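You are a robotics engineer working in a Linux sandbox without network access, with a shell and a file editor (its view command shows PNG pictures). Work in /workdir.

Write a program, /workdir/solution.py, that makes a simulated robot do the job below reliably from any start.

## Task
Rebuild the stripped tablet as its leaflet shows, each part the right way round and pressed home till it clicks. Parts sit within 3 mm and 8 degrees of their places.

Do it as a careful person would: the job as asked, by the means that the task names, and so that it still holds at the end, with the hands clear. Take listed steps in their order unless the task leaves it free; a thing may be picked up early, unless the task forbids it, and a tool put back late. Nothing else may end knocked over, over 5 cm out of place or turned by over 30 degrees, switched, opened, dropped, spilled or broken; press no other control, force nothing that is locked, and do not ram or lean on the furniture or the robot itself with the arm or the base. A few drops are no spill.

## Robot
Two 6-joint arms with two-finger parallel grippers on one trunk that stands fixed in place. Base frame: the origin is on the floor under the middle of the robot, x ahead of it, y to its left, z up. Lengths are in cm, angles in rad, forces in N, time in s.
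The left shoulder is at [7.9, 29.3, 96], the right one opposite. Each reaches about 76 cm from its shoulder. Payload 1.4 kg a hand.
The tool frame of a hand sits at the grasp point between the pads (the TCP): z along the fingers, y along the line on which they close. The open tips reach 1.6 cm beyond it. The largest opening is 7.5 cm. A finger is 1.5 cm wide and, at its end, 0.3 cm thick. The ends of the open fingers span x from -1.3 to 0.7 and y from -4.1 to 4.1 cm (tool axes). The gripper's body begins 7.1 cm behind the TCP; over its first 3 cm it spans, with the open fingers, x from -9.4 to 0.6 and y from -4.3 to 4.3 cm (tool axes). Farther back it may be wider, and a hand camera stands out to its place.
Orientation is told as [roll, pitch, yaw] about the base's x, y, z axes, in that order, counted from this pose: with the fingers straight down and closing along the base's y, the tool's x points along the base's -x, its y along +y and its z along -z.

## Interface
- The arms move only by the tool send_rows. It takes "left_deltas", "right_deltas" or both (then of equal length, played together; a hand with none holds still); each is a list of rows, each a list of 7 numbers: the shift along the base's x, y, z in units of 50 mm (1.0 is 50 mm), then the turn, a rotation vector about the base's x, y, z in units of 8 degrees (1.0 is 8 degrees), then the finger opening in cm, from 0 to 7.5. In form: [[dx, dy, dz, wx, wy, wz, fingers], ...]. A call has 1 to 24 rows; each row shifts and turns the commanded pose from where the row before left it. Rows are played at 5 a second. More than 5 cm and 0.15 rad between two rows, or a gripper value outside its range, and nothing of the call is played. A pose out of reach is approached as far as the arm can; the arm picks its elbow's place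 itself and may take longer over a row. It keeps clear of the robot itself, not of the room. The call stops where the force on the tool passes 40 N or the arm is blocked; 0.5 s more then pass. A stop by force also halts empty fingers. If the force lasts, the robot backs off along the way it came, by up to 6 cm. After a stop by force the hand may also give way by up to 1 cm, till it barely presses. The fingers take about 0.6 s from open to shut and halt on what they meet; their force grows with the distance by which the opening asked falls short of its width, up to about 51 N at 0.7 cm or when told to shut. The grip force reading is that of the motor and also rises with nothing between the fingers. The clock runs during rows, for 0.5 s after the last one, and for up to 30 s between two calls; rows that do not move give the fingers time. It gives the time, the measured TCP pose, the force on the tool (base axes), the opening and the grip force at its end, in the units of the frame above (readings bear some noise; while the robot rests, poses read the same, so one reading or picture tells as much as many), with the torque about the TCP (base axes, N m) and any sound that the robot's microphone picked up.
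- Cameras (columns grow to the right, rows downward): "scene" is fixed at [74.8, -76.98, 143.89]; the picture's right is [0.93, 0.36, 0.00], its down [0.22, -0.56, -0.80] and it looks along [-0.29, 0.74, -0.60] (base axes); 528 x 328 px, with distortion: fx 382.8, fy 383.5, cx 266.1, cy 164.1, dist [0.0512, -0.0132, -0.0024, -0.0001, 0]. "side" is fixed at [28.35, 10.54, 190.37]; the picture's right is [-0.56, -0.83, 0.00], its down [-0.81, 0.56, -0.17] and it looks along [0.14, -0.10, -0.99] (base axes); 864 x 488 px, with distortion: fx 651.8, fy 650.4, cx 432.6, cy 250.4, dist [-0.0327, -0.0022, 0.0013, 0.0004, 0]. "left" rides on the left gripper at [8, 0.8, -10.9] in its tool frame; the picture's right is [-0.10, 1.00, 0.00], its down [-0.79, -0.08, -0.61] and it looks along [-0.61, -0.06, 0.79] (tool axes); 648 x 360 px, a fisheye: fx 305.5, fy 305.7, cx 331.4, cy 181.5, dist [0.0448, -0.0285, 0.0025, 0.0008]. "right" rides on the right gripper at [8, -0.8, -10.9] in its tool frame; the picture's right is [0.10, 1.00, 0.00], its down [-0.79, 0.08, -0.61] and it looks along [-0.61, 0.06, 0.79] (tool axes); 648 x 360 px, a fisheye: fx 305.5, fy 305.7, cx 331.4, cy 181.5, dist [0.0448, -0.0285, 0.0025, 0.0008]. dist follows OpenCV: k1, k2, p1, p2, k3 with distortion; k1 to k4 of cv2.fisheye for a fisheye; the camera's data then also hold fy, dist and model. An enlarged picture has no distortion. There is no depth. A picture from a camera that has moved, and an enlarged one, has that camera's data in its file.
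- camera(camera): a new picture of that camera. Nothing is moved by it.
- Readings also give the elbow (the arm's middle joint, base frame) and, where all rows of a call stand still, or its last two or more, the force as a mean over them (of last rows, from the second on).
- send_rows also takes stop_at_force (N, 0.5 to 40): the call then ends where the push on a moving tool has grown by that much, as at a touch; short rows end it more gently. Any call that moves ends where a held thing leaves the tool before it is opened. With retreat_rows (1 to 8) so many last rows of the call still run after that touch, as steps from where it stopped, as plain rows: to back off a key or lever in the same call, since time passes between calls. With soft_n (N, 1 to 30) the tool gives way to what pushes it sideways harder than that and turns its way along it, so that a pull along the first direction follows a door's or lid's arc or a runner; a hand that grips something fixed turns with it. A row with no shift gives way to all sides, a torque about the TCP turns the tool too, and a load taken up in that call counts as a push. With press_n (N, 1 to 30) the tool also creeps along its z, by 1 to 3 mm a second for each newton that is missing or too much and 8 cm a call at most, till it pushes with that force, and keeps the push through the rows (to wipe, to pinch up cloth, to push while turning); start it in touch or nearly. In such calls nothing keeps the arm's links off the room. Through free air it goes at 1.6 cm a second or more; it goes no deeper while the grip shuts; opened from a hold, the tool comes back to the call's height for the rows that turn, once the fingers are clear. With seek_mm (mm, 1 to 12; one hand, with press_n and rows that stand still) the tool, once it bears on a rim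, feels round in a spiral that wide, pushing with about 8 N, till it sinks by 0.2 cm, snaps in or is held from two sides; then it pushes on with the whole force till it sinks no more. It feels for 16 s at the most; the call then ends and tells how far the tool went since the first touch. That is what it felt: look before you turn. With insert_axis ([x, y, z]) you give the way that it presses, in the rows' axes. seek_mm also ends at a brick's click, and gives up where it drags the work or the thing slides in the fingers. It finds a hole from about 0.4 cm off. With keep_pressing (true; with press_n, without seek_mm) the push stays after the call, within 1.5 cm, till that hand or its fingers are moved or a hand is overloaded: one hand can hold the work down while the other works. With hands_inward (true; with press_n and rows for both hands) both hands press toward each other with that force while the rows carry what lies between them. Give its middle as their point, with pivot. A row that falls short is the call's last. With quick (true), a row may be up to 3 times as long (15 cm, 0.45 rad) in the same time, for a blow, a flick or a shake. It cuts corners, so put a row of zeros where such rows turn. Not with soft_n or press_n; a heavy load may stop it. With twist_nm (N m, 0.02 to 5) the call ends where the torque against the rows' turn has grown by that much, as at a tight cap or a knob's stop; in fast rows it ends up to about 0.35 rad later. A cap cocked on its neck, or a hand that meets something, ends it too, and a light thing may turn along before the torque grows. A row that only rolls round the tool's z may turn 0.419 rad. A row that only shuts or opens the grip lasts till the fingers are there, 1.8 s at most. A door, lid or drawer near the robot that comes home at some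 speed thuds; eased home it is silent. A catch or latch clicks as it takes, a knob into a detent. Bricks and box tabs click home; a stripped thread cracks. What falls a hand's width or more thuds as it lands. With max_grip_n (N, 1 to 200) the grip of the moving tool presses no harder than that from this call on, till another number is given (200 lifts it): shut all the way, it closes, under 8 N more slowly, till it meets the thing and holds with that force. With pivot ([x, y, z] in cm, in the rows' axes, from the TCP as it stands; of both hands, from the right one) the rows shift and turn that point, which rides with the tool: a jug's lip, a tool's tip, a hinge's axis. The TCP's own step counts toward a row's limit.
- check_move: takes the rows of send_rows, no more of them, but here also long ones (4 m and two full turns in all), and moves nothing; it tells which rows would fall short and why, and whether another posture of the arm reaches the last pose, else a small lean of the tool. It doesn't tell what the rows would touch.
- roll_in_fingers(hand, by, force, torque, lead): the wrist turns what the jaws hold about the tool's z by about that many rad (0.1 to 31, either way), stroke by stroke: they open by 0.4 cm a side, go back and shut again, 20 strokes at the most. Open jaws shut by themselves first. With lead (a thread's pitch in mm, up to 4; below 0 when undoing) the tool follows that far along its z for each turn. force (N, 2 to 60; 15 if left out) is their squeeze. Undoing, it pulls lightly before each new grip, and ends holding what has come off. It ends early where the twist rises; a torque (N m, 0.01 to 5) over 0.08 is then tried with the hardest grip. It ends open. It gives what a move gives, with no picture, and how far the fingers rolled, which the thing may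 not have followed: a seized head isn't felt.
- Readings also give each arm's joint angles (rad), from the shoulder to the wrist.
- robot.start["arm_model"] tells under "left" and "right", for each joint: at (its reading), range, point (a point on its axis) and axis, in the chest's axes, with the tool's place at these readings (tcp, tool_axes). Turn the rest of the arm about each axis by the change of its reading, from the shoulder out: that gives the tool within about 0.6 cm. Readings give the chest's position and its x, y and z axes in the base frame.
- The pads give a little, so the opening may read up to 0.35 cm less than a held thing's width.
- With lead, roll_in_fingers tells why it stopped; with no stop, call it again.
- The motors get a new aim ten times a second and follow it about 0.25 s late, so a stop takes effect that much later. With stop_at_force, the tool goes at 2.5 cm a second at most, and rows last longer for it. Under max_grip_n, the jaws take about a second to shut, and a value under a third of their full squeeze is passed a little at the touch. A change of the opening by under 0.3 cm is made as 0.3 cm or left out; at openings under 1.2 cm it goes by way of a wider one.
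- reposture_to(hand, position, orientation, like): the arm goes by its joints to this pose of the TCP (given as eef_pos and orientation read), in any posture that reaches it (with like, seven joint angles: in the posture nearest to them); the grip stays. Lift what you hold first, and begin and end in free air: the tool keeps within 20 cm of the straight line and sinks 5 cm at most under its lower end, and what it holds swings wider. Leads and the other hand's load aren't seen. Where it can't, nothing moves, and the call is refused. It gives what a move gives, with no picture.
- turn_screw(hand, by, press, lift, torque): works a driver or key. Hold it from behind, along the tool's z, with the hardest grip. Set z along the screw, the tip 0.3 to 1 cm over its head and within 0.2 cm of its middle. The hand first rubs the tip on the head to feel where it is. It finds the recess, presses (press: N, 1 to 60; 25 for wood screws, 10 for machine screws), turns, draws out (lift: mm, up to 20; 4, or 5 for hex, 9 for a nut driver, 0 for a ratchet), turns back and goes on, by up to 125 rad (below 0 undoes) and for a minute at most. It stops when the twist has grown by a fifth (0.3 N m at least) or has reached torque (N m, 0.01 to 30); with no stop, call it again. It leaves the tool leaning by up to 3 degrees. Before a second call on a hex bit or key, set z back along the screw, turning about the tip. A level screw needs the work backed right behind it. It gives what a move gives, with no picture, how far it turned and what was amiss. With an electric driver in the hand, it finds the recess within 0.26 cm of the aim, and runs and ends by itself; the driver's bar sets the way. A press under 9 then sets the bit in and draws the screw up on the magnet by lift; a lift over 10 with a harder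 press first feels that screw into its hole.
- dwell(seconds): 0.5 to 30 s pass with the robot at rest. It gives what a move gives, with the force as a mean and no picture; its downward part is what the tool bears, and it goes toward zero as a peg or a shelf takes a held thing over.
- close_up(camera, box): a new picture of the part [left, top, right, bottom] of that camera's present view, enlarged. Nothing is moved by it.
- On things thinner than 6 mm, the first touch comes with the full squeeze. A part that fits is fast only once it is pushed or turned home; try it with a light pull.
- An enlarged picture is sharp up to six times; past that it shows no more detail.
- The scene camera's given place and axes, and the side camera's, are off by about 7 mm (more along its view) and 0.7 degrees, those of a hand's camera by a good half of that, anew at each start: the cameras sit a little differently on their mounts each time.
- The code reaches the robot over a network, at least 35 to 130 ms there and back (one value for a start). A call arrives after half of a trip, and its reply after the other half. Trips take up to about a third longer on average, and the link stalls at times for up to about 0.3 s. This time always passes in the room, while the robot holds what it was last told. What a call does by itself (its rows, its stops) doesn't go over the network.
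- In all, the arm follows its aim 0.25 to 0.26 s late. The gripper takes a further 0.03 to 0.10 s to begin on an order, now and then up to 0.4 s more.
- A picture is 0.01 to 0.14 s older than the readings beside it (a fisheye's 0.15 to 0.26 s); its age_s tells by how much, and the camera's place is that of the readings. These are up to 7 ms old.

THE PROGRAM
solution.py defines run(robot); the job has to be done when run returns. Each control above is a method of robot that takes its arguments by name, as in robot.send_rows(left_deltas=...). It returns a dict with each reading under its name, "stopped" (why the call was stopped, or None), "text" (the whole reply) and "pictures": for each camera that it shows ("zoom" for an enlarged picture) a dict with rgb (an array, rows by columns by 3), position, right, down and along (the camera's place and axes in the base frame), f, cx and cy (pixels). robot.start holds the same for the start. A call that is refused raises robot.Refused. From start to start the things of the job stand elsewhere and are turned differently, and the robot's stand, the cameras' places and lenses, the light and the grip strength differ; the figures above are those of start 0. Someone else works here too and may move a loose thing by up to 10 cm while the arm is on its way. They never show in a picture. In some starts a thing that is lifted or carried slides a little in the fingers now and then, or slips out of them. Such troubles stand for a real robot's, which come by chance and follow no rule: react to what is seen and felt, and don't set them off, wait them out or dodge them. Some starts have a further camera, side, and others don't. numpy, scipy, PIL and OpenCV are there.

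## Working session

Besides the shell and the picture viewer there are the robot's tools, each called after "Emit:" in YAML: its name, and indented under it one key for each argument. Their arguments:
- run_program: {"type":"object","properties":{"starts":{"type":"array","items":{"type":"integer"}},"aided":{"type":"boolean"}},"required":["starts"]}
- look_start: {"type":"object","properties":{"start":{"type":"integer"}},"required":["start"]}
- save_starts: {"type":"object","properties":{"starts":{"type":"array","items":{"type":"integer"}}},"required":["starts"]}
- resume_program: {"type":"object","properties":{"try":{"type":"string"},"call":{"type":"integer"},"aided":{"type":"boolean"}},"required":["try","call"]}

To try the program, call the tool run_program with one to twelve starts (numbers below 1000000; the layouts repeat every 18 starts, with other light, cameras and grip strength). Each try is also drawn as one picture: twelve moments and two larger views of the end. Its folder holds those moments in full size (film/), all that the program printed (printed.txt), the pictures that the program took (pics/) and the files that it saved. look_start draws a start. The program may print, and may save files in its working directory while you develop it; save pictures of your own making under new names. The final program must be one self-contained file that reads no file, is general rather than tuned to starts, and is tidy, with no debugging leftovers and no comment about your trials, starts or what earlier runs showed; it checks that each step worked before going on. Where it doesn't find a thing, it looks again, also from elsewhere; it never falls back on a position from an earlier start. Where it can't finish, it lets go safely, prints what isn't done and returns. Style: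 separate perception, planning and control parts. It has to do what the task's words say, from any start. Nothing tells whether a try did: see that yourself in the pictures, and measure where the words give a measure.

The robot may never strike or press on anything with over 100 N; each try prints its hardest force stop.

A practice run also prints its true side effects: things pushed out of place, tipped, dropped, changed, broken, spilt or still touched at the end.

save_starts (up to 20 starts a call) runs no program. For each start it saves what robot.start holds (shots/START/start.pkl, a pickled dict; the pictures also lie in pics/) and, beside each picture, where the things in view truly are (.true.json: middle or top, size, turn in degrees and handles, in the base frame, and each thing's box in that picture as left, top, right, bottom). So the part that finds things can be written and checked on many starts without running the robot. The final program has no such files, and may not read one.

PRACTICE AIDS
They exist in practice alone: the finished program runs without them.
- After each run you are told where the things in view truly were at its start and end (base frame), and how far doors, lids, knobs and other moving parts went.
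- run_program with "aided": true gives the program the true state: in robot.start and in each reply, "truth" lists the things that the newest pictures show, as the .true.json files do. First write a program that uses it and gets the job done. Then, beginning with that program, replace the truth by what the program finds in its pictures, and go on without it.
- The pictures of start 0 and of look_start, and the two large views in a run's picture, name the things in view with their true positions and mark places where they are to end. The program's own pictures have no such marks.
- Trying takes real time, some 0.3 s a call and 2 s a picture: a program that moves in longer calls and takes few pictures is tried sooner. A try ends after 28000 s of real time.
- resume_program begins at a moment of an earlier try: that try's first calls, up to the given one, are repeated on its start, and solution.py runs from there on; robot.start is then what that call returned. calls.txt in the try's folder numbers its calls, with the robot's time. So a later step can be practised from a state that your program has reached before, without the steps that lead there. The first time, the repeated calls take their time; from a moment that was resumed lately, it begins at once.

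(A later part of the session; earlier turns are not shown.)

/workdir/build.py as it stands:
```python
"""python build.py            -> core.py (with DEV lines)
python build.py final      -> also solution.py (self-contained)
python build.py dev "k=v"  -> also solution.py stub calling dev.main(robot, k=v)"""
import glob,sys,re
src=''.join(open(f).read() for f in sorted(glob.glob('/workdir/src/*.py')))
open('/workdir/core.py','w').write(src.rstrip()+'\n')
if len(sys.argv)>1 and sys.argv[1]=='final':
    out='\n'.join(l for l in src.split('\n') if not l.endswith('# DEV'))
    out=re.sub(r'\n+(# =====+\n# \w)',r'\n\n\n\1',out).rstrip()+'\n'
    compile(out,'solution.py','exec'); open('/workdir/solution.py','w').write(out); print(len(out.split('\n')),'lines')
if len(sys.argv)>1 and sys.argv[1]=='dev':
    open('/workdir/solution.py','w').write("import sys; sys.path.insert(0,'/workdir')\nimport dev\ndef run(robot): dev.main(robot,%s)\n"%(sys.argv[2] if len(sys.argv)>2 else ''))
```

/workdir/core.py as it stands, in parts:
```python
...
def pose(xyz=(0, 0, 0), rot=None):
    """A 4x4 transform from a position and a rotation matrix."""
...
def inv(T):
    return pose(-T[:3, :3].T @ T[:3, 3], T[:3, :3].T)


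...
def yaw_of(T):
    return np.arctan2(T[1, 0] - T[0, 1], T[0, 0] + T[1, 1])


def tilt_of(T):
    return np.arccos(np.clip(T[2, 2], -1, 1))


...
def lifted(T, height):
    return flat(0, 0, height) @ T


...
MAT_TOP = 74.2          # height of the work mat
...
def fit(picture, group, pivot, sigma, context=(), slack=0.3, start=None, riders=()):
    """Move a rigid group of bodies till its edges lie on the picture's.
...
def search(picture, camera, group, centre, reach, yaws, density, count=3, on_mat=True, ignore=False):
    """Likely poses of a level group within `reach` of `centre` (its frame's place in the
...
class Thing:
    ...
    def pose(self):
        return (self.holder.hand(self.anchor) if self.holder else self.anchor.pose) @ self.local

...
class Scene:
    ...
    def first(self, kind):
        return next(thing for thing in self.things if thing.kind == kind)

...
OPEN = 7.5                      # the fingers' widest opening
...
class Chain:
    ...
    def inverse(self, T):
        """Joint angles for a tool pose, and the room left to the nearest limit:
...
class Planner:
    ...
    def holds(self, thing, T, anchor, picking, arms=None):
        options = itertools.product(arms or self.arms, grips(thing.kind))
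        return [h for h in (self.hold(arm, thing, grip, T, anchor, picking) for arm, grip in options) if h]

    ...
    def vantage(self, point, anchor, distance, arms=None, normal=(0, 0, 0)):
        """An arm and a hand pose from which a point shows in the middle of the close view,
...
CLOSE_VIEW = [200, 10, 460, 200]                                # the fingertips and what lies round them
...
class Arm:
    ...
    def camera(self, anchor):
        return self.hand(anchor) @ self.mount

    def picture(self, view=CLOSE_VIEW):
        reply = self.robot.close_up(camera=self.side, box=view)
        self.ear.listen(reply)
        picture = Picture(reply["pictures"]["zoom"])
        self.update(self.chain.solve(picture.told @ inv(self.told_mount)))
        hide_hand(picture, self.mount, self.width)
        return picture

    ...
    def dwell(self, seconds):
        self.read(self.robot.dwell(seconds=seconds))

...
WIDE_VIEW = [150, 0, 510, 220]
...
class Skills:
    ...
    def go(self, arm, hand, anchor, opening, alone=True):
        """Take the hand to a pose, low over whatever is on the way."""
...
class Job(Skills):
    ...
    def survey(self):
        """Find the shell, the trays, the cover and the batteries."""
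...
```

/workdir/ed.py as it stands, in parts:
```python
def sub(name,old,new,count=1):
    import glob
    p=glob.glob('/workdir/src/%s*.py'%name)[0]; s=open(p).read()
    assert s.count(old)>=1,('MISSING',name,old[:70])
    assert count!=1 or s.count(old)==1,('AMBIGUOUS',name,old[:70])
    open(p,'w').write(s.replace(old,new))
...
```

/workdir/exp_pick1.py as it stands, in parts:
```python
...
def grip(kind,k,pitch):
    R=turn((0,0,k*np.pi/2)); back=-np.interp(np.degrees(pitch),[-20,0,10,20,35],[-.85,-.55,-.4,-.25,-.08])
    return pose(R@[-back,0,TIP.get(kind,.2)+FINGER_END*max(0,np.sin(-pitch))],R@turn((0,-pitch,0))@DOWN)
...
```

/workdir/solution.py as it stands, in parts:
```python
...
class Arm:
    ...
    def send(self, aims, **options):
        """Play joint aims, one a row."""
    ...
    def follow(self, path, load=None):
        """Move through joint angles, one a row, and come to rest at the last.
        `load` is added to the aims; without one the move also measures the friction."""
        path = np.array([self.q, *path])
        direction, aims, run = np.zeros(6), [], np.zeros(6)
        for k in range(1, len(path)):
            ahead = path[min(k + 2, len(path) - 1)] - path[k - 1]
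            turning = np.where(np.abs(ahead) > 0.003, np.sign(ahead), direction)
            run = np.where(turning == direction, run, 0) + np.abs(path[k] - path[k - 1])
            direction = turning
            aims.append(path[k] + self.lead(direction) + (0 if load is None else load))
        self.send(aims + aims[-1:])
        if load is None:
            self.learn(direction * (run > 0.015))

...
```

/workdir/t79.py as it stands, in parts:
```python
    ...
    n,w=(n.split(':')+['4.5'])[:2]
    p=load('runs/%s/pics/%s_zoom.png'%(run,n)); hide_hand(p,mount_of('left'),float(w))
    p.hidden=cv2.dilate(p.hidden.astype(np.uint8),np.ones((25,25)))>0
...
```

```bash
cd /workdir; cat src/35_planner.py; cat src/30_kinematics.py; cat ed.py; cat e49.py
```

```text
def leaning(yaw, pitch, spin=0.0):
    """The hand's axes with the fingers leaning by `pitch` towards the direction `yaw`."""
    return turn((0, 0, yaw)) @ turn((0, -pitch, 0)) @ DOWN @ turn((0, 0, spin))


def self_clearance(tool):
    """How far the hand's outline stays from the robot's shoulders and platform, less a margin."""
    x, y, z = apply(tool, OUTLINE).T
    return min(np.hypot(x - 6.7, np.abs(y) - 29.3).min() - 11, np.maximum(x - 19, z - 89.5).min())


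Grip = namedtuple("Grip", "cost hand width")    # the hand's pose in the part's frame
Hold = namedtuple("Hold", "cost arm grip pose opening")     # a grip on a part at a pose
Poke = namedtuple("Poke", "cost arm hand tip")  # closed fingers; `tip` is their lowest point in the hand

OUTLINE = [(x, side * y, z) for side in (-1, 1) for x, y, z in (       # camera, body and fingers, in the tool's frame
    (8, 0, -12), (-9.4, 4.3, -7.1), (0.6, 4.3, -7.1), (-2, 4.1, 0))]
FINGER_THICKNESS = 0.35
BULK = np.array([(x, side * y, z) for side in (-1, 1) for x, y, z in (
    (0.3, 4.3, -8.7), (-9.9, 4.3, -8.7), (-9.9, 1.4, -8.7), (2, 6.5, -12), (-6, 6.5, -12),
    (11.3, 2.5, -10.2), (11.3, 0.5, -10.2))])
BLADE = np.array([(x, 0, -depth) for depth in (0, 0.4, 1.0, 2.5)
                  for x in np.linspace(0, -FINGER_END - 1.02 * depth, 4)])


def fingertips(hand, opening):
    """Points along the ends of both fingers."""
    return apply(hand, np.vstack([BLADE[:4] + (0, side * (opening / 2 + 0.2), 0) for side in (-1, 1)]))


def grips(kind):
    """Every way of taking a part from above, the handiest first."""
    handling = HANDLING[kind]
    size = handling.size or MODELS[kind].size[:2]
    found = []
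    for quarter, degrees in itertools.product(range(4), (0, 10, 20, 28, 34, 38, -10, -20, -30)):
        length, width = size[quarter % 2], size[1 - quarter % 2]
        if width > OPEN - 1:
            continue
        pitch, yaw = np.radians(degrees), quarter * np.pi / 2
        back = np.interp(degrees, (-30, -20, 0, 10, 20, 35), (0.9, 0.85, 0.5, 0.4, 0.25, 0.08))
        height = handling.tips + FINGER_END * max(0, -np.sin(pitch))
        for offset in (length / 2 - 1) * np.array((0, -0.5, 0.5, -1, 1) if length > 3.4 else (0,)):
            cost = np.interp(degrees, (-30, -10, 0, 10, 20, 28, 38), (4.0, 1.0, 0.1, 0, 0.4, 1.5, 6.0))
            cost += 0.35 * abs(offset) + 0.5 * (width > length + 1) + 3 * (1 - quarter % 2 == handling.cramped)
            hand = pose(turn((0, 0, yaw)) @ (offset - back, 0, height), leaning(yaw, pitch))
            found.append(Grip(cost, hand, width))
    return sorted(found, key=lambda grip: grip.cost)


class Planner:
    """Chooses hands, grips and resting places by what they cost in reach and room."""

    HANDOVER = 4.0      # the cost of laying a part down on the way

    def __init__(self, scene, arms):
        self.scene, self.arms = scene, arms
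        self.berth = None       # where the shell is to lie while it is worked on
        self.snags = []         # arms and hand poses with which the present step has gone wrong

    def stretch(self, point, arms=None):
        """How far a point is from the nearer shoulder, as seen from above."""
        return min(np.linalg.norm(point[:2] - arm.chain.points[0, :2]) for arm in arms or self.arms)

    def choose_berth(self):
        """Have the shell drawn nearer if its far seats are at the end of the arms' reach."""
        excess = self.stretch(apply(self.scene.mat, (0, 6, 0))) - 52
        self.berth = self.scene.mat @ flat(0, -min(excess, 9.0) if excess > 2 else 0)

    def on_berth(self, model, T):
        """Whether a model at a pose lies in the shell's way to its berth."""
        corners = apply(inv(self.berth) @ T, model.corners)[:, :2]
        return ((corners.min(0) < (12.8, 8)) & (corners.max(0) > (-12.8, -9))).all()

    def stance(self, arm, hand, anchor, skip=(), care=1.2):
        """What it costs an arm to hold its hand at a pose; None if it can't.
        `care` weighs the sway of an arm that is nearly stretched."""
        if arm.chain.inverse(hand @ inv(HAND))[1] < -3:
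            return None
        tool = arm.belief.tool(hand, anchor, 1)
        q, room = arm.chain.inverse(tool)
        clearance = self_clearance(tool)
        if room < 0.55 or arm.chain.inverse(lifted(tool, 5))[1] < 0.3 or clearance < 0:
            return None
        bulk = apply(hand, BULK)
        if (bulk[:, 2] - self.scene.ground(bulk, skip)).min() < 0.35:
            return None
        snags = sum(other is arm and apart(T, hand) < 2.5 and angle_between(T, hand) < 0.3 for other, T in self.snags)
        return (care * max(0, 2.5 - room) + 4 * max(0, 1.5 - room) + 2 * max(0, abs(q[4] - np.pi / 2) - 0.6)
                + 0.15 * abs(q[5]) + 0.5 * max(0, 2.5 - clearance) + 1.5 * snags)

    def finger_room(self, thing, hand, width, floor):
        """How far each finger can stand off a part before it meets something that rises above its floor."""
        offsets = np.arange(0.06, 1.7, 0.12)
        points = np.array([BLADE + (0, side * (width / 2 + offset), 0) for offset in offsets for side in (-1, 1)])
        points = apply(hand, points.reshape(-1, 3))
        ground = self.scene.ground(points, [thing])
        depth = np.where(ground > floor + 0.03, ground - points[:, 2], 0).reshape(len(offsets), -1).max(1)
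        return np.r_[offsets[depth > 0.1], 1.8][0] - 0.06 - FINGER_THICKNESS

    def hold(self, arm, thing, grip, T, anchor, picking):
        """The hold of a grip on a thing at the pose T; None if the arm can't get there."""
        cost = self.stance(arm, T @ grip.hand, anchor, [thing], 1.2 if picking else 2.4)
        if cost is None:
            return None
        floor = T[2, 3] if tilt_of(T) < 0.6 else apply(T, thing.model.skin)[:, 2].min()
        room = self.finger_room(thing, T @ grip.hand, grip.width, floor + 0.1 * (picking and not thing.firm))
        gap = np.clip(room - 0.2, 0.3, 1.0) if picking else np.clip(room - 0.1, 0.25, 0.5)
        cost += 2 * max(0, (0.9 if picking else 0.6) - room) + 25 * max(0, (0.35 if picking else 0.2) - room)
        cost += 15 * picking * max(0, abs(T[2, :3] @ grip.hand[:3, 1]) - 0.25)      # one finger far below the other
        return Hold(cost, arm, grip, T, min(OPEN, grip.width + 2 * gap))

    def holds(self, thing, T, anchor, picking, arms=None):
        options = itertools.product(arms or self.arms, grips(thing.kind))
        return [h for h in (self.hold(arm, thing, grip, T, anchor, picking) for arm, grip in options) if h]

    def landing(self, thing, start, goal, anchor):
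        """The best hold with which a grip ends at the goal. A part that is out of
        level reach is put down on its near edge and let fall flat."""
        options = []
        for roll in (0, 0.05, 0.1, 0.15, 0.2, 0.25, 0.3, 0.36):
            drop = start.grip.width * np.sin(roll)
            for side in (-1, 1) if roll else (1,):
                across = unit(start.grip.hand[:3, 1] * (1, 1, 0)) * side
                edge = pose(-across * start.grip.width / 2)
                T = goal @ edge @ pose(rot=turn(np.cross(across, (0, 0, roll)))) @ inv(edge)
                end = self.hold(start.arm, thing, start.grip, T, anchor, False)
                if end:
                    options.append(end._replace(cost=end.cost + 6 * drop + 12 * roll))
            if options and (not roll or len(options) > 2) or thing.kind != "main board":
                break
        return min(options, key=lambda h: h.cost, default=None)

    def resting_places(self, thing, off_shell, margin=0.7, enough=10):
        """Level, free places to lay a thing down for a while, with their anchors: round the
        shell and, if those are not enough, all over the mat and on the broad pedestals."""
        shell, model, places = self.scene.bases["shell"], thing.model, []
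        if thing.kind == "cover":
            for name, yaw in itertools.product(TRAYS, np.radians(np.arange(0, 360, 30))):
                tray = self.scene.bases[name]
                T = tray.pose @ flat(0, 0, 0, yaw)
                places.append((levelled(T, self.scene.under(model, T, [thing]).max() - 0.7), tray.anchor))
            return places
        near = [(x, y) for x in range(-24, 25, 4) for y in (-12.5, 12.5)]
        near += [(x, y) for x in (-21, -17, 17, 21) for y in (-8, -4, 0, 4)]
        near += [] if off_shell else [(x, -1.2) for x in (-4, 0, 4)]
        anywhere = list(itertools.product(range(-39, 40, 3), range(-15, 22, 3)))
        pending = not any(t.fixed for t in self.scene.things)       # the shell may yet be drawn to its berth
        for spots, on_mat in ((near, off_shell), (anywhere, True)):
            for (x, y), yaw in itertools.product(spots, np.radians(np.arange(0, 360, 45))):
                T = (self.berth if pending and off_shell else shell.pose) @ flat(x, y, 0, yaw)
                heights = self.scene.under(model, T, [thing], margin)
                if np.ptp(heights) > 0.05 or heights.min() < MAT_TOP - 0.05:
                    continue
                if not on_mat or heights.max() <= MAT_TOP and not (pending and self.on_berth(model, T)):
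                    places.append((levelled(T, heights.max()), self.scene.nearest_anchor(T)))
            if len(places) > enough:
                return places
        tray = self.scene.bases["large tray"]
        for (kind, x, y), yaw in itertools.product(TRAYS["large tray"], np.radians(np.arange(0, 360, 45))):
            T = tray.pose @ flat(x, y, PEDESTAL - 0.05, yaw)
            if kind in ("main board", "battery") and self.scene.under(model, T, [thing], margin).max() < T[2, 3] + 0.02:
                places.append((T, tray.anchor))
        return places

    def route(self, thing, goal, starts, aside=False):
        """The next leg of a thing's way to the goal as (one of the holds to start with, hold at
        its end, the end's anchor, whether that is the goal); None if no hand can take it."""
        shell = self.scene.bases["shell"].anchor
        starts = sorted((s._replace(cost=s.cost + s.grip.cost) for s in starts), key=lambda h: h.cost)
        best, bound = None, np.inf
        for start in () if aside else starts:
            end = self.landing(thing, start, goal, shell) if start.cost < bound else None
            if end and start.cost + end.cost < bound:
                best, bound = (start, end, shell, True), start.cost + end.cost
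        if not starts or bound < starts[0].cost + self.HANDOVER:
            return best
        lasts = [self.landing(thing, Hold(0, arm, grip, None, None), goal, shell)
                 for arm, grip in itertools.product(self.arms, grips(thing.kind))]
        lasts = sorted((h._replace(cost=h.cost + h.grip.cost) for h in lasts if h), key=lambda h: h.cost)
        for enough in (10, np.inf):
            for T, anchor in self.resting_places(thing, aside or thing.kind == "battery", enough=enough):
                if not thing.holder and apart(T, thing.pose) < 3 and abs(wrap(yaw_of(T) - yaw_of(thing.pose))) < 0.4:
                    continue
                onward = self.cheapest(thing, lasts, T, anchor, True, 20)
                rest = onward[0] if onward else 25 + 4 * abs(wrap(yaw_of(T) - yaw_of(goal))) + 0.2 * T[0, 3]
                rest += self.HANDOVER + 0.03 * apart(T, goal)
                first = self.cheapest(thing, starts, T, anchor, False, bound - rest)
                if first:
                    best, bound = (*first[1:], anchor, False), first[0] + rest
            if bound < starts[0].cost + 4 * self.HANDOVER:
                break
        return best

    def cheapest(self, thing, holds, T, anchor, picking, bound):
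        """Of holds sorted by cost, the one whose grip also does best at T, as (cost, it, its hold at T)."""
        best = None
        for hold in holds:
            if hold.cost >= bound:
                break
            other = self.hold(hold.arm, thing, hold.grip, T, anchor, picking)
            if other and hold.cost + other.cost < bound:
                bound = hold.cost + other.cost
                best = bound, hold, other
        return best

    def rescues(self, thing):
        """Every hold on a toppled part that closes along one of its level edges."""
        T, model, holds = thing.pose, thing.model, []
        if thing.kind == "motor":
            T = T @ flat(0, 0, 0, np.arctan2(T[2, 1], T[2, 0]))
        floor = apply(T, model.skin)[:, 2].min()
        for k, side, degrees, arm in itertools.product((0, 1), (-1, 1), (-26, -13, 0, 13, 26, 33, 38), self.arms):
            across, along = side * T[:3, k], T[:3, 1 - k]
            if abs(across[2]) > 0.55 or model.size[k] > OPEN - 1:
                continue
            down = unit(np.cross(across, np.cross(across, (0, 0, 1))))
            R = np.c_[np.cross(across, down), across, down] @ turn((0, -np.radians(degrees), 0))
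            tip = np.average(BLADE[:4], 0, np.exp(-BLADE[:4] @ R[2] / 0.1))
            length = model.size[1 - k]
            offsets = np.array((0, -1, 1) if length > 2.5 else (0,)) * min(3.5, 0.4 * length - 0.4)
            if thing.kind == "ribbon":      # on its back, only its plugs stand clear of the ground
                offsets = -RIBBON_PLUG, RIBBON_PLUG
            for offset in offsets:
                spot = apply(T, model.middle) + along * offset
                spot[2] = max(spot[2] - 0.35, floor + 0.5 * abs(across[2]) * model.size[k])
                hand = inv(thing.pose) @ pose(spot - R @ tip, R)
                grip = Grip(4 * abs(across[2]) + (degrees / 45) ** 2, hand, model.size[k])
                holds.append(self.hold(arm, thing, grip, thing.pose, thing.anchor, True))
        return [hold._replace(cost=hold.cost + hold.grip.cost) for hold in holds if hold]

    def releases(self, thing, start, turning):
        """The leans at which a held part, if let go, falls the right way up or at least onto its
        side, or else stays as it lay, as (cost, lean, the hand's height over the ground)."""
        model, part = thing.model, inv(start.grip.hand)
        across = np.argmax(np.abs(start.grip.hand[:2, 1]))
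        tipping = np.arctan2(model.size[2], model.size[1 - across])     # on its side, it stands a lean of this much
        for pitch in np.radians(np.arange(-84, 85, 4)):
            R = pose(rot=leaning(0, pitch))
            lowest = apply(R @ part, model.skin)[:, 2].min()
            height = max(-lowest, 0.1 - apply(R, BLADE)[:, 2].min(), 1.2 - apply(R, BULK)[:, 2].min())
            tilt, fall = tilt_of(R @ part), height + lowest
            if not turning:
                yield 8 * abs(tilt - tilt_of(thing.pose)) + 8 * fall, pitch, height
            elif tilt < np.pi / 2 - tipping - 0.25:
                yield 1.5 * tilt + 2 * fall + 0.1 * height, pitch, height
            elif abs(tilt - np.pi / 2) < tipping - 0.1 and tilt_of(thing.pose) > 2.2:
                yield 7 + 8 * fall, pitch, height

    def righting(self, thing, turning):
        """How to turn a toppled part back, or without turning to lay it where that is easier, as (hold
        on it, the hand's pose to let it go at, anchor); None if there is no way."""
        plans = sorted(((start.cost + cost, start, pitch, height) for start in self.rescues(thing)
                        for cost, pitch, height in self.releases(thing, start, turning)), key=lambda plan: plan[0])
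        places = [(T, anchor) for T, anchor in self.resting_places(thing, True, 2.0)]
        places = list({tuple(T[:2, 3].round()): (T, anchor) for T, anchor in places}.values())
        best, bound = None, np.inf
        for cost, start, pitch, height in plans[:80]:
            for (T, anchor), yaw in itertools.product(places, np.radians(np.arange(0, 360, 30))):
                stretch = np.linalg.norm(T[:2, 3] - start.arm.chain.points[0, :2])
                total = cost + 0.03 * apart(T, thing.pose) + 0.15 * max(0, abs(stretch - 40) - 7)
                hands = [pose(T[:3, 3] + (0, 0, height), leaning(yaw, pitch))]
                hands += [] if turning else [pose(T[:3, 3] + (0, 0, 0.1), leaning(yaw, np.radians(38)))]
                for hand in hands:
                    stance = self.stance(start.arm, hand, anchor, [thing]) if total < bound - 0.3 else None
                    total += np.inf if stance is None else stance
                if total < bound:
                    best, bound = (start, hands[0], anchor), total
        return best

    def poke(self, thing, point, force, prefer=None, shift=(0, 0, 0)):
        """The best way to put closed fingers on a point of a thing, push down and then
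        move by a shift; None if there is none."""
        options = []
        for arm, degrees, swing, spin in itertools.product(
                self.arms, (-40, -28, -15, 0, 10, 20, 28, 34, 40, 46, 52, 58, 62), (0, -0.4, 0.4),
                np.radians(np.arange(-90, 91, 30))):
            outward = point - arm.chain.points[0]
            R = leaning(np.arctan2(outward[1], outward[0]) + swing, np.radians(degrees), spin)
            ends = np.array([(x, y, 0) for x in (0, -FINGER_END) for y in (-0.33, 0.33)])
            tip = np.average(ends, 0, np.exp(-ends @ R[2] / 0.05))
            hand = pose(point - R @ tip, R)
            cost = (degrees / 20) ** 2 + 2 * (degrees < 0) + abs(swing) + 0.4 * abs(spin)
            cost += 0.04 * np.hypot(*outward[:2])
            options.append(Poke(cost + 1.5 * (arm is not prefer), arm, hand, tip))
        best = None
        for option in sorted(options, key=lambda o: o.cost):
            if best and option.cost >= best.cost:
                break
            cost = self.stance(option.arm, option.hand, thing.anchor)
            if cost is None or any(shift) and self.stance(option.arm, pose(shift) @ option.hand, thing.anchor) is None:
                continue
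            chain = option.arm.chain
            q = chain.inverse(option.arm.belief.tool(option.hand, thing.anchor, 1))[0]
            aim = chain.forward(q - force * chain.lever(q, point)[2] / STIFFNESS)
            blade = apply(option.hand, np.vstack([BLADE + (0, y, 0) for y in (-0.5, 0.5)]))
            cost += option.cost + 10 * max(0, (self.scene.ground(blade, [thing]) - blade[:, 2]).max() + 0.05)
            cost += max(0, -self_clearance(aim)) + 5 * max(0, -chain.inverse(aim)[1])
            if best is None or cost < best.cost:
                best = option._replace(cost=cost)
        return best

    def haul(self, thing, arms=None):
        """The slide over free ground after which a thing is easiest to take, as (cost, shift)."""
        model, options = thing.model, [(np.inf, None)]
        floor = self.scene.under(model, thing.pose, [thing]).max()
        homeward = np.sign(self.berth[0, 3] - thing.pose[0, 3])
        nearest = min(self.berth[0, 3] - 4, thing.pose[0, 3] - 0.6)
        for angle in np.radians(np.arange(0, 360, 20)):
            for distance in np.arange(1.5, 16, 1.5):
                shift = distance * np.array([np.cos(angle), np.sin(angle), 0])
                T = pose(shift) @ thing.pose
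                heights = self.scene.under(model, T, [thing], 0.2 * min(distance - 1.5, 2))
                brink = heights.min() < min(floor, MAT_TOP) - 0.05 and shift[0] * homeward < 1
                if heights.max() > floor + 0.05 or brink or T[0, 3] < nearest:
                    break
                T = levelled(T, np.percentile(heights, 72))
                starts = self.holds(thing, T, thing.anchor, True, arms) if distance > 2 else []
                remote = 12 + 0.5 * abs(self.stretch(T[:3, 3], arms) - 44)
                cost = min((h.cost + h.grip.cost for h in starts), default=remote)
                fall = max(0, apply(thing.pose, model.skin)[:, 2].min() - T[2, 3])
                options.append((cost + 0.25 * distance + (2 if model.radius > 4 else 15) * fall, shift))
        return min(options, key=lambda option: option[0])

    def post(self, eye, other):
        """A hand pose beside the shell, clear of the other arm, from which it sees in under the cover."""
        shell, side, options = self.scene.bases["shell"], np.sign(eye.chain.points[0, 1]), []
        tool, joints, _ = other.chain.frames(other.q)
        taken = np.vstack([apply(tool @ HAND, BULK), np.linspace(joints[2], joints[3], 6), joints[4:]])
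        for swing, degrees, distance in itertools.product((0.55, 0.3, 0, -0.3), (26, 18, 32), (36, 42, 48)):
            R = leaning(yaw_of(shell.pose) + (swing if side > 0 else np.pi - swing), np.radians(degrees))
            hand = pose(apply(shell.pose, (-4 * side, 0, 0)) - R @ (eye.mount[:3, 3] + distance * SIGHT_LINE), R)
            cost = self.stance(eye, hand, shell.anchor)
            if cost is not None:
                outline = np.vstack([apply(hand, BULK), fingertips(hand, OPEN)])
                cost += max(0, 9 - np.linalg.norm(outline[:, None] - taken, axis=2).min())
                options.append((cost - 2 * abs(swing) + abs(degrees - 26) / 8 + distance / 6, hand))
        if not options:
            raise Setback("nowhere to look from")
        return min(options, key=lambda option: option[0])[1]

    def vantage(self, point, anchor, distance, arms=None, normal=(0, 0, 0)):
        """An arm and a hand pose from which a point shows in the middle of the close view,
        and a face with the given normal shows broadly."""
        best = None
        for arm, degrees, yaw, extra in itertools.product(
                arms or self.arms, (0, -12, 12, 24, 33), np.radians(np.arange(-120, 121, 20)), (0, 6, 12, 18, 26, 36)):
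            R = leaning(yaw, np.radians(degrees))
            cost = (degrees / 14) ** 2 + extra / 5 - 14 * abs(R @ SIGHT_LINE @ normal)
            cost += 0.02 * np.linalg.norm(point[:2] - arm.chain.points[0, :2]) + 0.5 * arm.parked
            if best and cost >= best[0]:
                continue
            hand = pose(point - R @ (arm.mount[:3, 3] + (distance + extra) * SIGHT_LINE), R)
            stance = self.stance(arm, hand, anchor)
            if stance is not None and (best is None or cost + stance < best[0]):
                best = cost + stance, arm, hand
        return best and best[1:]


# ============================================================================
# Planning
# ============================================================================

JOINTS = [0, 1, 3, 4, 5, 6]     # the six real joints among the seven readings
DOWN = np.diag([-1.0, 1.0, -1.0])   # the tool's axes with the fingers straight down
OPEN = 7.5                      # the fingers' widest opening
STIFFNESS = np.array([8000, 8000, 8000, 1000, 1000, 1000.0])    # of the joints, in N cm per radian
SIGHT_LINE = np.array([-0.41, 0, 0.91])     # through the middle of the close view, in the hand's axes


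class Chain:
    """One arm: a turning base, three joints in its plane, and two at the wrist."""

    def __init__(self, start, side):
        model = start["arm_model"][side]
        chest = pose(start["chest position"], np.array(start["chest axes"]).T)
        self.limits = np.array(model["range"])[JOINTS]
        self.points = apply(chest, np.array(model["point"])[JOINTS])
        self.axes = unit(np.array(model["axis"])[JOINTS] @ chest[:3, :3].T)
        self.tool = chest @ pose(model["tcp"], Rotation.from_matrix(np.array(model["tool_axes"]).T).as_matrix())
        self.tool, self.points, self.axes = self.frames(-np.array(model["at"])[JOINTS])
        self.wrist = np.array([self.points[5, 0], self.points[4, 1], self.points[4, 2]])
        self.limits[2, 0] = -np.arctan2(*(self.points[3] - self.points[2])[[0, 2]])     # a straight elbow

    def within(self, q, margin):
        """The nearest joint angles that keep a margin from the limits."""
        return np.clip(q, self.limits[:, 0] + margin, self.limits[:, 1] - margin)

    def frames(self, q):
        """The tool's pose and every joint's point and axis at the angles q."""
        T, points, axes = np.eye(4), [], []
        for point, axis, angle in zip(self.points, self.axes, q):
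            points.append(apply(T, point))
            axes.append(T[:3, :3] @ axis)
            R = turn(axis * angle)
            T = T @ pose(point - R @ point, R)
        return T @ self.tool, np.array(points), np.array(axes)

    def forward(self, q):
        return self.frames(q)[0]

    def jacobian(self, q):
        """Shift of the TCP and turn of the tool (base axes) per radian of each joint."""
        T, points, axes = self.frames(q)
        return np.vstack([np.cross(axes, T[:3, 3] - points).T, axes.T])

    def lever(self, q, point):
        """Shift of a point that rides with the tool, per radian of each joint."""
        _, points, axes = self.frames(q)
        return np.cross(axes, point - points).T

    def inverse(self, T):
        """Joint angles for a tool pose, and the room left to the nearest limit:
        cm of stretch, or tenths of a radian at a joint. Below zero it is out of reach."""
        base, shoulder, elbow, forearm = self.points[:4]
        wrist = apply(T @ inv(self.tool), self.wrist)
        azimuth = np.arctan2(wrist[1] - base[1], wrist[0] - base[0])
        plane = turn((0, 0, -azimuth))
        z = plane @ T[:3, 2]
        lean = np.arctan2(z[0], z[2]) % (2 * np.pi)
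        span = (plane @ (wrist - base) + base - shoulder
                - (self.wrist[2] - forearm[2]) * np.array([np.sin(lean), 0, np.cos(lean)]))[[0, 2]]
        upper, lower = (elbow - shoulder)[[0, 2]], (forearm - elbow)[[0, 2]]
        a, b, c = (np.linalg.norm(v) for v in (upper, lower, span))
        bend = np.arccos(np.clip((c * c - a * a - b * b) / (2 * a * b), -1, 1))
        q = np.zeros(6)
        q[0] = azimuth * self.axes[0, 2]
        q[1] = np.arctan2(*span) - np.arctan2(b * np.sin(bend), a + b * np.cos(bend))
        q[2] = bend - np.arctan2(*lower)
        q[3] = lean - q[1] - q[2]
        q[4] = np.arccos(np.clip(z[1] * self.tool[1, 2], -1, 1))
        R = turn((0, 0, azimuth)) @ turn((0, lean, 0)) @ turn(self.axes[4] * q[4])
        q[5] = rotvec(R.T @ T[:3, :3] @ self.tool[:3, :3].T) @ self.axes[5]
        margins = np.minimum(q - self.limits[:, 0], self.limits[:, 1] - q)
        return q, min(a + b - c, 10 * margins.min())

    def solve(self, T):
        """Joint angles that match a pose within reach exactly."""
        q = self.inverse(T)[0]
        for _ in range(2):
            now = self.forward(q)
            error = np.r_[T[:3, 3] - now[:3, 3], rotvec(T[:3, :3] @ now[:3, :3].T)]
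            q = q + np.clip(np.linalg.lstsq(self.jacobian(q), error, rcond=1e-5)[0], -0.01, 0.01)
        return q
def sub(name,old,new,count=1):
    import glob
    p=glob.glob('/workdir/src/%s*.py'%name)[0]; s=open(p).read()
    assert s.count(old)>=1,('MISSING',name,old[:70])
    assert count!=1 or s.count(old)==1,('AMBIGUOUS',name,old[:70])
    open(p,'w').write(s.replace(old,new))
def between(name,start,end,new):
    import glob
    p=glob.glob('/workdir/src/%s*.py'%name)[0]; s=open(p).read()
    i=s.index(start); j=s.index(end,i+1) if end else len(s)
    open(p,'w').write(s[:i]+new+s[j:])
from ed import *
sub('35','''        pending = apart(shell.pose, self.berth) > 2.5 and not any(t.fixed for t in self.scene.things)
''','''        pending = not any(t.fixed for t in self.scene.things)       # the shell may yet be drawn to its berth
''')
```

```bash
cd /workdir; cat > hk_sway.py <<'E'
# how does the picture's pose settle after a long move at far reach?
def experiment(job=job,robot=robot):
    job.survey()
    c=job.scene.first('cover'); M=c.model
    log('cover',c.pose[:3,3],np.degrees(yaw_of(c.pose)))
    def series(arm,box,tag):
        P=[]
        for k in range(9):
            P.append((arm.picture(box),robot.clock,arm.camera(c.anchor)))
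            if k>=5: arm.dwell(0.5)
        for p,t,cam in P:
            best=None
            for dz in (-2,0,2):
                for s,T in search(p,cam,[(M,np.eye(4))],c.pose[:3,3]+(0,0,dz),8,yaw_of(c.pose)+np.linspace(-.15,.15,5),3,2,False):
                    r=fit(p,[(M,np.eye(4))],inv(cam)@T,(2,2,2,.1,.1,.1),slack=1.2)
                    r=fit(p,[(M,np.eye(4))],r.pose,(1,1,1,.1,.1,.1),slack=.4)
                    if best is None or r.count*r.score>best.count*best.score: best=r
            T=p.told@best.pose
            log('  ',tag,'t %.2f'%(t-P[0][1]),'score %.2f'%best.score,T[:3,3],'tilt %.1f'%np.degrees(tilt_of(T)),'told',p.told[:3,3],'dip %.2f'%np.degrees(np.arcsin(-p.told[2,2])),'room %.1f'%arm.chain.inverse(arm.tool)[1])
    h=min(job.planner.holds(c,c.pose,c.anchor,True),key=lambda h:h.cost+h.grip.cost)
    log('hold cost',h.cost,h.grip.cost)
    for k in range(2):
        arm,hand=job.planner.vantage(np.r_[c.pose[:2,3],MAT_TOP+.5],c.anchor,26,[h.arm])
        job.go(arm,hand,c.anchor,OPEN); series(arm,WIDE_VIEW,'up')
        job.go(arm,lifted(h.pose@h.grip.hand,5.5),c.anchor,h.opening); series(arm,CLOSE_VIEW,'down')
experiment()
E
python build.py dev "hook='hk_sway.py'"
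```

```text
(no output)
```

Emit:
run_program:
  starts: [211]

```text
start 211: the program ran to its end; ended at 244 s after 121 calls; force stops 0; side effects: none; picture: runs/055_start211/film.png
truly, at the start (base frame, cm): tablet main board middle [46.3, -27.2, 75.6], turned -60.0 degrees; tablet socket board middle [51.2, -35.7, 75.7], turned -60.0 degrees; large shield can middle [38.9, -27.5, 75.5], turned -60.0 degrees; small shield can middle [41.5, -32.0, 75.5], turned -60.0 degrees; copper heat sink middle [44.9, -37.8, 75.5], turned -60.0 degrees; tablet ribbon middle [62.5, -34.5, 75.6], turned -60.0 degrees; rear camera middle [43.5, 39.4, 75.8], turned -99.0 degrees; selfie camera middle [42.9, 35.2, 75.7], turned -99.0 degrees; modem middle [48.4, -43.8, 75.6], turned -60.0 degrees; headphone socket middle [42.2, 31.0, 75.7], turned -99.0 degrees; vibration motor middle [54.2, -40.7, 75.6], turned -60.0 degrees; antenna middle [41.4, 25.8, 75.7], turned -99.0 degrees; antenna middle [47.3, 26.4, 75.7], turned -99.0 degrees; tablet speaker middle [48.9, 36.7, 75.8], turned -99.0 degrees; tablet speaker middle [48.1, 31.8, 75.8], turned -99.0 degrees; tablet battery middle [45.1, 2.6, 75.0], turned 54.0 degrees
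truly, at the end (base frame, cm): tablet main board middle [46.3, -27.2, 75.6], turned -60.0 degrees; tablet socket board middle [51.2, -35.7, 75.7], turned -60.0 degrees; large shield can middle [38.9, -27.5, 75.5], turned -60.0 degrees; small shield can middle [41.5, -32.0, 75.5], turned -60.0 degrees; copper heat sink middle [44.9, -37.8, 75.5], turned -60.0 degrees; tablet ribbon middle [62.5, -34.5, 75.6], turned -60.0 degrees; rear camera middle [43.5, 39.4, 75.8], turned -99.0 degrees; selfie camera middle [42.9, 35.2, 75.7], turned -99.0 degrees; modem middle [48.4, -43.8, 75.6], turned -60.0 degrees; headphone socket middle [42.2, 31.0, 75.7], turned -99.0 degrees; vibration motor middle [54.2, -40.7, 75.6], turned -60.0 degrees; antenna middle [41.4, 25.8, 75.7], turned -99.0 degrees; antenna middle [47.3, 26.4, 75.7], turned -99.0 degrees; tablet speaker middle [48.9, 36.7, 75.8], turned -99.0 degrees; tablet speaker middle [48.1, 31.8, 75.8], turned -99.0 degrees; tablet battery middle [45.1, 2.6, 75.0], turned 54.0 degrees
calls 121 pics 72 clock 244 real 362 cpu 156
```

```bash
cd /workdir; cp final_054.py solution.py; grep -v "#" runs/055_start211/log.txt | tail -48
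```

```text
  40  151.4    mount left [-0.425 -0.102  0.337]
  52  170.2    mount right [-0.405  0.104  0.67 ]
  58  182.5    oddity 0.515 [53.896 -3.772 74.95 ]
  58  182.5    found battery 0.84 [45.526  2.633 74.613] yaw 54 tilt 5
  61  188.1    oddity 0.599 [54.146 -3.773 74.95 ]
  61  188.1    found battery 0.94 [57.708 -2.874 74.82 ] yaw -73 tilt 3
  61  188.1 cover [63.661 36.962 74.2  ] 92.28270864347847
  61  188.1 hold cost 0.009692527157365044 0.7657499999999999
  76  200.9    up t 0.00 score 0.96 [65.273 38.014 76.938] tilt 7.2 told [ 43.62  36.88 100.14] dip 33.91 room 3.4
  76  200.9    up t 0.00 score 0.96 [65.273 38.024 76.941] tilt 7.2 told [ 43.62  36.89 100.14] dip 33.90 room 3.4
  76  200.9    up t 0.00 score 0.96 [65.27  38.021 76.931] tilt 7.1 told [ 43.62  36.89 100.14] dip 33.90 room 3.4
  76  200.9    up t 0.00 score 0.96 [65.274 38.022 76.936] tilt 7.2 told [ 43.62  36.89 100.15] dip 33.89 room 3.4
  76  200.9    up t 0.00 score 0.96 [65.273 38.021 76.933] tilt 7.2 told [ 43.62  36.89 100.15] dip 33.88 room 3.4
  76  200.9    up t 0.00 score 0.96 [65.273 38.02  76.932] tilt 7.2 told [ 43.62  36.89 100.15] dip 33.88 room 3.4
  76  200.9    up t 2.30 score 0.96 [65.283 38.015 76.934] tilt 7.2 told [ 43.63  36.89 100.18] dip 33.83 room 3.4
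  76  200.9    up t 3.60 score 0.96 [65.295 38.013 76.922] tilt 7.2 told [ 43.64  36.89 100.19] dip 33.79 room 3.4
  76  200.9    up t 5.00 score 0.96 [65.295 38.01  76.923] tilt 7.2 told [ 43.64  36.89 100.21] dip 33.75 room 3.4
  91  214.7    down t 0.00 score 0.93 [65.775 37.637 77.164] tilt 9.1 told [51.02 36.54 90.44] dip 25.62 room 1.5
  91  214.7    down t 0.00 score 0.58 [65.424 37.684 76.722] tilt 12.3 told [51.03 36.54 90.45] dip 25.57 room 1.5
  91  214.7    down t 0.00 score 0.59 [65.272 37.663 76.411] tilt 12.2 told [51.13 36.55 90.58] dip 25.19 room 1.5
  91  214.7    down t 0.00 score 0.58 [65.111 37.64  76.206] tilt 11.9 told [51.14 36.54 90.58] dip 25.18 room 1.5
  91  214.7    down t 0.00 score 0.59 [65.111 37.641 76.205] tilt 11.9 told [51.14 36.54 90.58] dip 25.18 room 1.5
  91  214.7    down t 0.00 score 0.59 [65.109 37.641 76.205] tilt 11.9 told [51.14 36.54 90.58] dip 25.18 room 1.5
  91  214.7    down t 2.10 score 0.58 [65.12  37.65  76.194] tilt 12.0 told [51.15 36.53 90.58] dip 25.15 room 1.5
  91  214.7    down t 3.40 score 0.60 [65.22  37.68  76.249] tilt 12.3 told [51.31 36.48 90.79] dip 24.51 room 1.5
  91  214.7    down t 4.70 score 0.60 [65.177 37.686 76.189] tilt 12.2 told [51.33 36.46 90.79] dip 24.49 room 1.5
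 106  230.5    up t 0.00 score 0.96 [64.873 37.755 76.331] tilt 6.2 told [ 43.88  36.32 100.48] dip 33.31 room 3.2
 106  230.5    up t 0.00 score 0.96 [65.244 37.796 76.755] tilt 6.9 told [ 43.86  36.32 100.48] dip 33.40 room 3.2
 106  230.5    up t 0.00 score 0.96 [65.361 37.81  76.86 ] tilt 7.1 told [ 43.85  36.32 100.48] dip 33.41 room 3.2
 106  230.5    up t 0.00 score 0.95 [65.361 37.81  76.861] tilt 7.1 told [ 43.85  36.32 100.48] dip 33.41 room 3.2
 106  230.5    up t 0.00 score 0.96 [65.363 37.81  76.861] tilt 7.1 told [ 43.85  36.32 100.48] dip 33.41 room 3.2
 106  230.5    up t 0.00 score 0.96 [65.366 37.81  76.856] tilt 7.1 told [ 43.85  36.32 100.48] dip 33.41 room 3.2
 106  230.5    up t 2.10 score 0.96 [65.387 37.799 76.833] tilt 7.1 told [ 43.86  36.32 100.46] dip 33.42 room 3.2
 106  230.5    up t 3.40 score 0.96 [65.387 37.797 76.838] tilt 7.1 told [ 43.85  36.32 100.47] dip 33.43 room 3.2
 106  230.5    up t 4.70 score 0.95 [65.384 37.796 76.832] tilt 7.1 told [ 43.84  36.32 100.47] dip 33.45 room 3.2
 121  244.3    down t 0.00 score 0.58 [65.182 37.876 76.365] tilt 12.4 told [50.91 36.54 90.81] dip 24.77 room 1.8
 121  244.3    down t 0.00 score 0.59 [64.992 37.852 76.164] tilt 12.1 told [50.91 36.53 90.81] dip 24.76 room 1.8
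 121  244.3    down t 0.00 score 0.58 [64.986 37.851 76.169] tilt 12.1 told [50.91 36.53 90.81] dip 24.76 room 1.8
 121  244.3    down t 0.00 score 0.59 [64.994 37.849 76.171] tilt 12.1 told [50.92 36.53 90.81] dip 24.75 room 1.8
 121  244.3    down t 0.00 score 0.58 [64.993 37.852 76.169] tilt 12.1 told [50.92 36.53 90.81] dip 24.75 room 1.8
 121  244.3    down t 0.00 score 0.59 [64.995 37.853 76.167] tilt 12.1 told [50.92 36.53 90.81] dip 24.75 room 1.8
 121  244.3    down t 2.20 score 0.59 [64.993 37.85  76.172] tilt 12.1 told [50.93 36.53 90.81] dip 24.72 room 1.8
 121  244.3    down t 3.50 score 0.58 [65.    37.853 76.168] tilt 12.2 told [50.94 36.53 90.81] dip 24.70 room 1.8
 121  244.3    down t 4.80 score 0.59 [65.001 37.854 76.169] tilt 12.2 told [50.95 36.53 90.81] dip 24.68 room 1.8
```

```bash
cd /workdir; ls runs/055_start211/pics | grep zoom.png | sed 's/_zoom.png//' | sort -n | tail -28 | tr '\n' ' '; L=$(ls runs/055_start211/pics | grep zoom.png | sed 's/_zoom.png//' | sort -n | tail -27); python t79.py 055_start211 $(echo $L | awk '{print $1,$2,$3,$5,$19,$21}')
```

```text
097 102 103 104 105 106 107 109 111 113 118 119 120 121 122 123 125 127 129 134 135 136 137 138 139 141 143 145 102 score 0.93 count 629 like 0.89 [65.77 37.64 77.17] yaw 92 tilt 9.1
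103 score 0.91 count 536 like 0.95 [65.34 37.59 76.55] yaw 92 tilt 8.0
104 score 0.92 count 556 like 0.95 [65.16 37.57 76.25] yaw 92 tilt 7.5
106 score 0.59 count 347 like 0.95 [65.11 37.64 76.2 ] yaw 92 tilt 11.9
134 score 0.92 count 566 like 0.95 [65.07 37.78 76.2 ] yaw 92 tilt 7.6
136 score 0.56 count 348 like 0.89 [64.98 37.85 76.17] yaw 92 tilt 12.1
```

View /workdir/v/p.png

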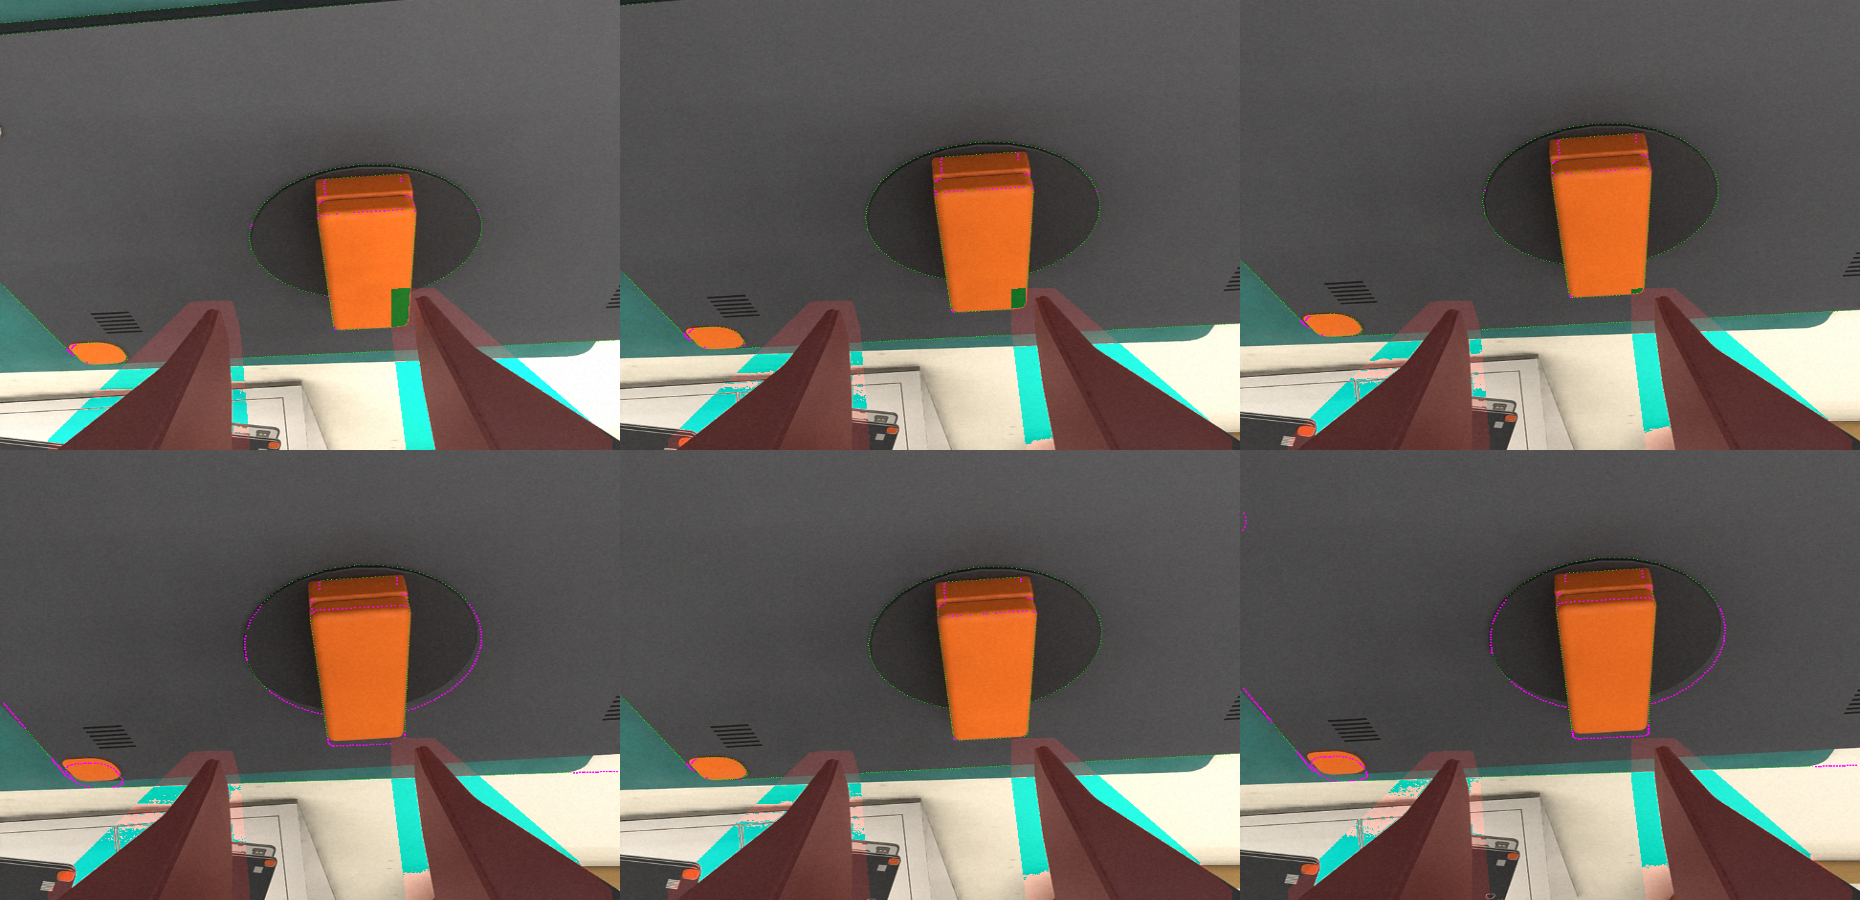

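```bash
cd /workdir; cat > e50.py <<'E'
from ed import *
sub('40','''        self.send(aims + aims[-1:])
''','''        pause = 4 if np.ptp(path, axis=0).max() > 0.1 else 1    # after a long move the joints are slow to arrive
        self.send(aims + aims[-1:] * pause)
''')
E
python e50.py; sed -i 's/for k in range(9):/for k in range(4):/; s/if k>=5: arm.dwell(0.5)/if k>=2: arm.dwell(0.5)/; s/for k in range(2):/for k in range(4):/' hk_sway.py; python build.py dev "hook='hk_sway.py'"
```

```text
(no output)
```

Emit:
run_program:
  starts: [211]
  aided: true

```text
start 211: the program ran to its end; ended at 263 s after 126 calls; force stops 0; side effects: none; picture: runs/056_start211/film.png
truly, at the start (base frame, cm): tablet main board middle [46.3, -27.2, 75.6], turned -60.0 degrees; tablet socket board middle [51.2, -35.7, 75.7], turned -60.0 degrees; large shield can middle [38.9, -27.5, 75.5], turned -60.0 degrees; small shield can middle [41.5, -32.0, 75.5], turned -60.0 degrees; copper heat sink middle [44.9, -37.8, 75.5], turned -60.0 degrees; tablet ribbon middle [62.5, -34.5, 75.6], turned -60.0 degrees; rear camera middle [43.5, 39.4, 75.8], turned -99.0 degrees; selfie camera middle [42.9, 35.2, 75.7], turned -99.0 degrees; modem middle [48.4, -43.8, 75.6], turned -60.0 degrees; headphone socket middle [42.2, 31.0, 75.7], turned -99.0 degrees; vibration motor middle [54.2, -40.7, 75.6], turned -60.0 degrees; antenna middle [41.4, 25.8, 75.7], turned -99.0 degrees; antenna middle [47.3, 26.4, 75.7], turned -99.0 degrees; tablet speaker middle [48.9, 36.7, 75.8], turned -99.0 degrees; tablet speaker middle [48.1, 31.8, 75.8], turned -99.0 degrees; tablet battery middle [45.1, 2.6, 75.0], turned 54.0 degrees
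truly, at the end (base frame, cm): tablet main board middle [46.3, -27.2, 75.6], turned -60.0 degrees; tablet socket board middle [51.2, -35.7, 75.7], turned -60.0 degrees; large shield can middle [38.9, -27.5, 75.5], turned -60.0 degrees; small shield can middle [41.5, -32.0, 75.5], turned -60.0 degrees; copper heat sink middle [44.9, -37.8, 75.5], turned -60.0 degrees; tablet ribbon middle [62.5, -34.5, 75.6], turned -60.0 degrees; rear camera middle [43.5, 39.4, 75.8], turned -99.0 degrees; selfie camera middle [42.9, 35.2, 75.7], turned -99.0 degrees; modem middle [48.4, -43.8, 75.6], turned -60.0 degrees; headphone socket middle [42.2, 31.0, 75.7], turned -99.0 degrees; vibration motor middle [54.2, -40.7, 75.6], turned -60.0 degrees; antenna middle [41.4, 25.8, 75.7], turned -99.0 degrees; antenna middle [47.3, 26.4, 75.7], turned -99.0 degrees; tablet speaker middle [48.9, 36.7, 75.8], turned -99.0 degrees; tablet speaker middle [48.1, 31.8, 75.8], turned -99.0 degrees; tablet battery middle [45.1, 2.6, 75.0], turned 54.0 degrees
calls 126 pics 68 clock 263 real 357 cpu 148
```

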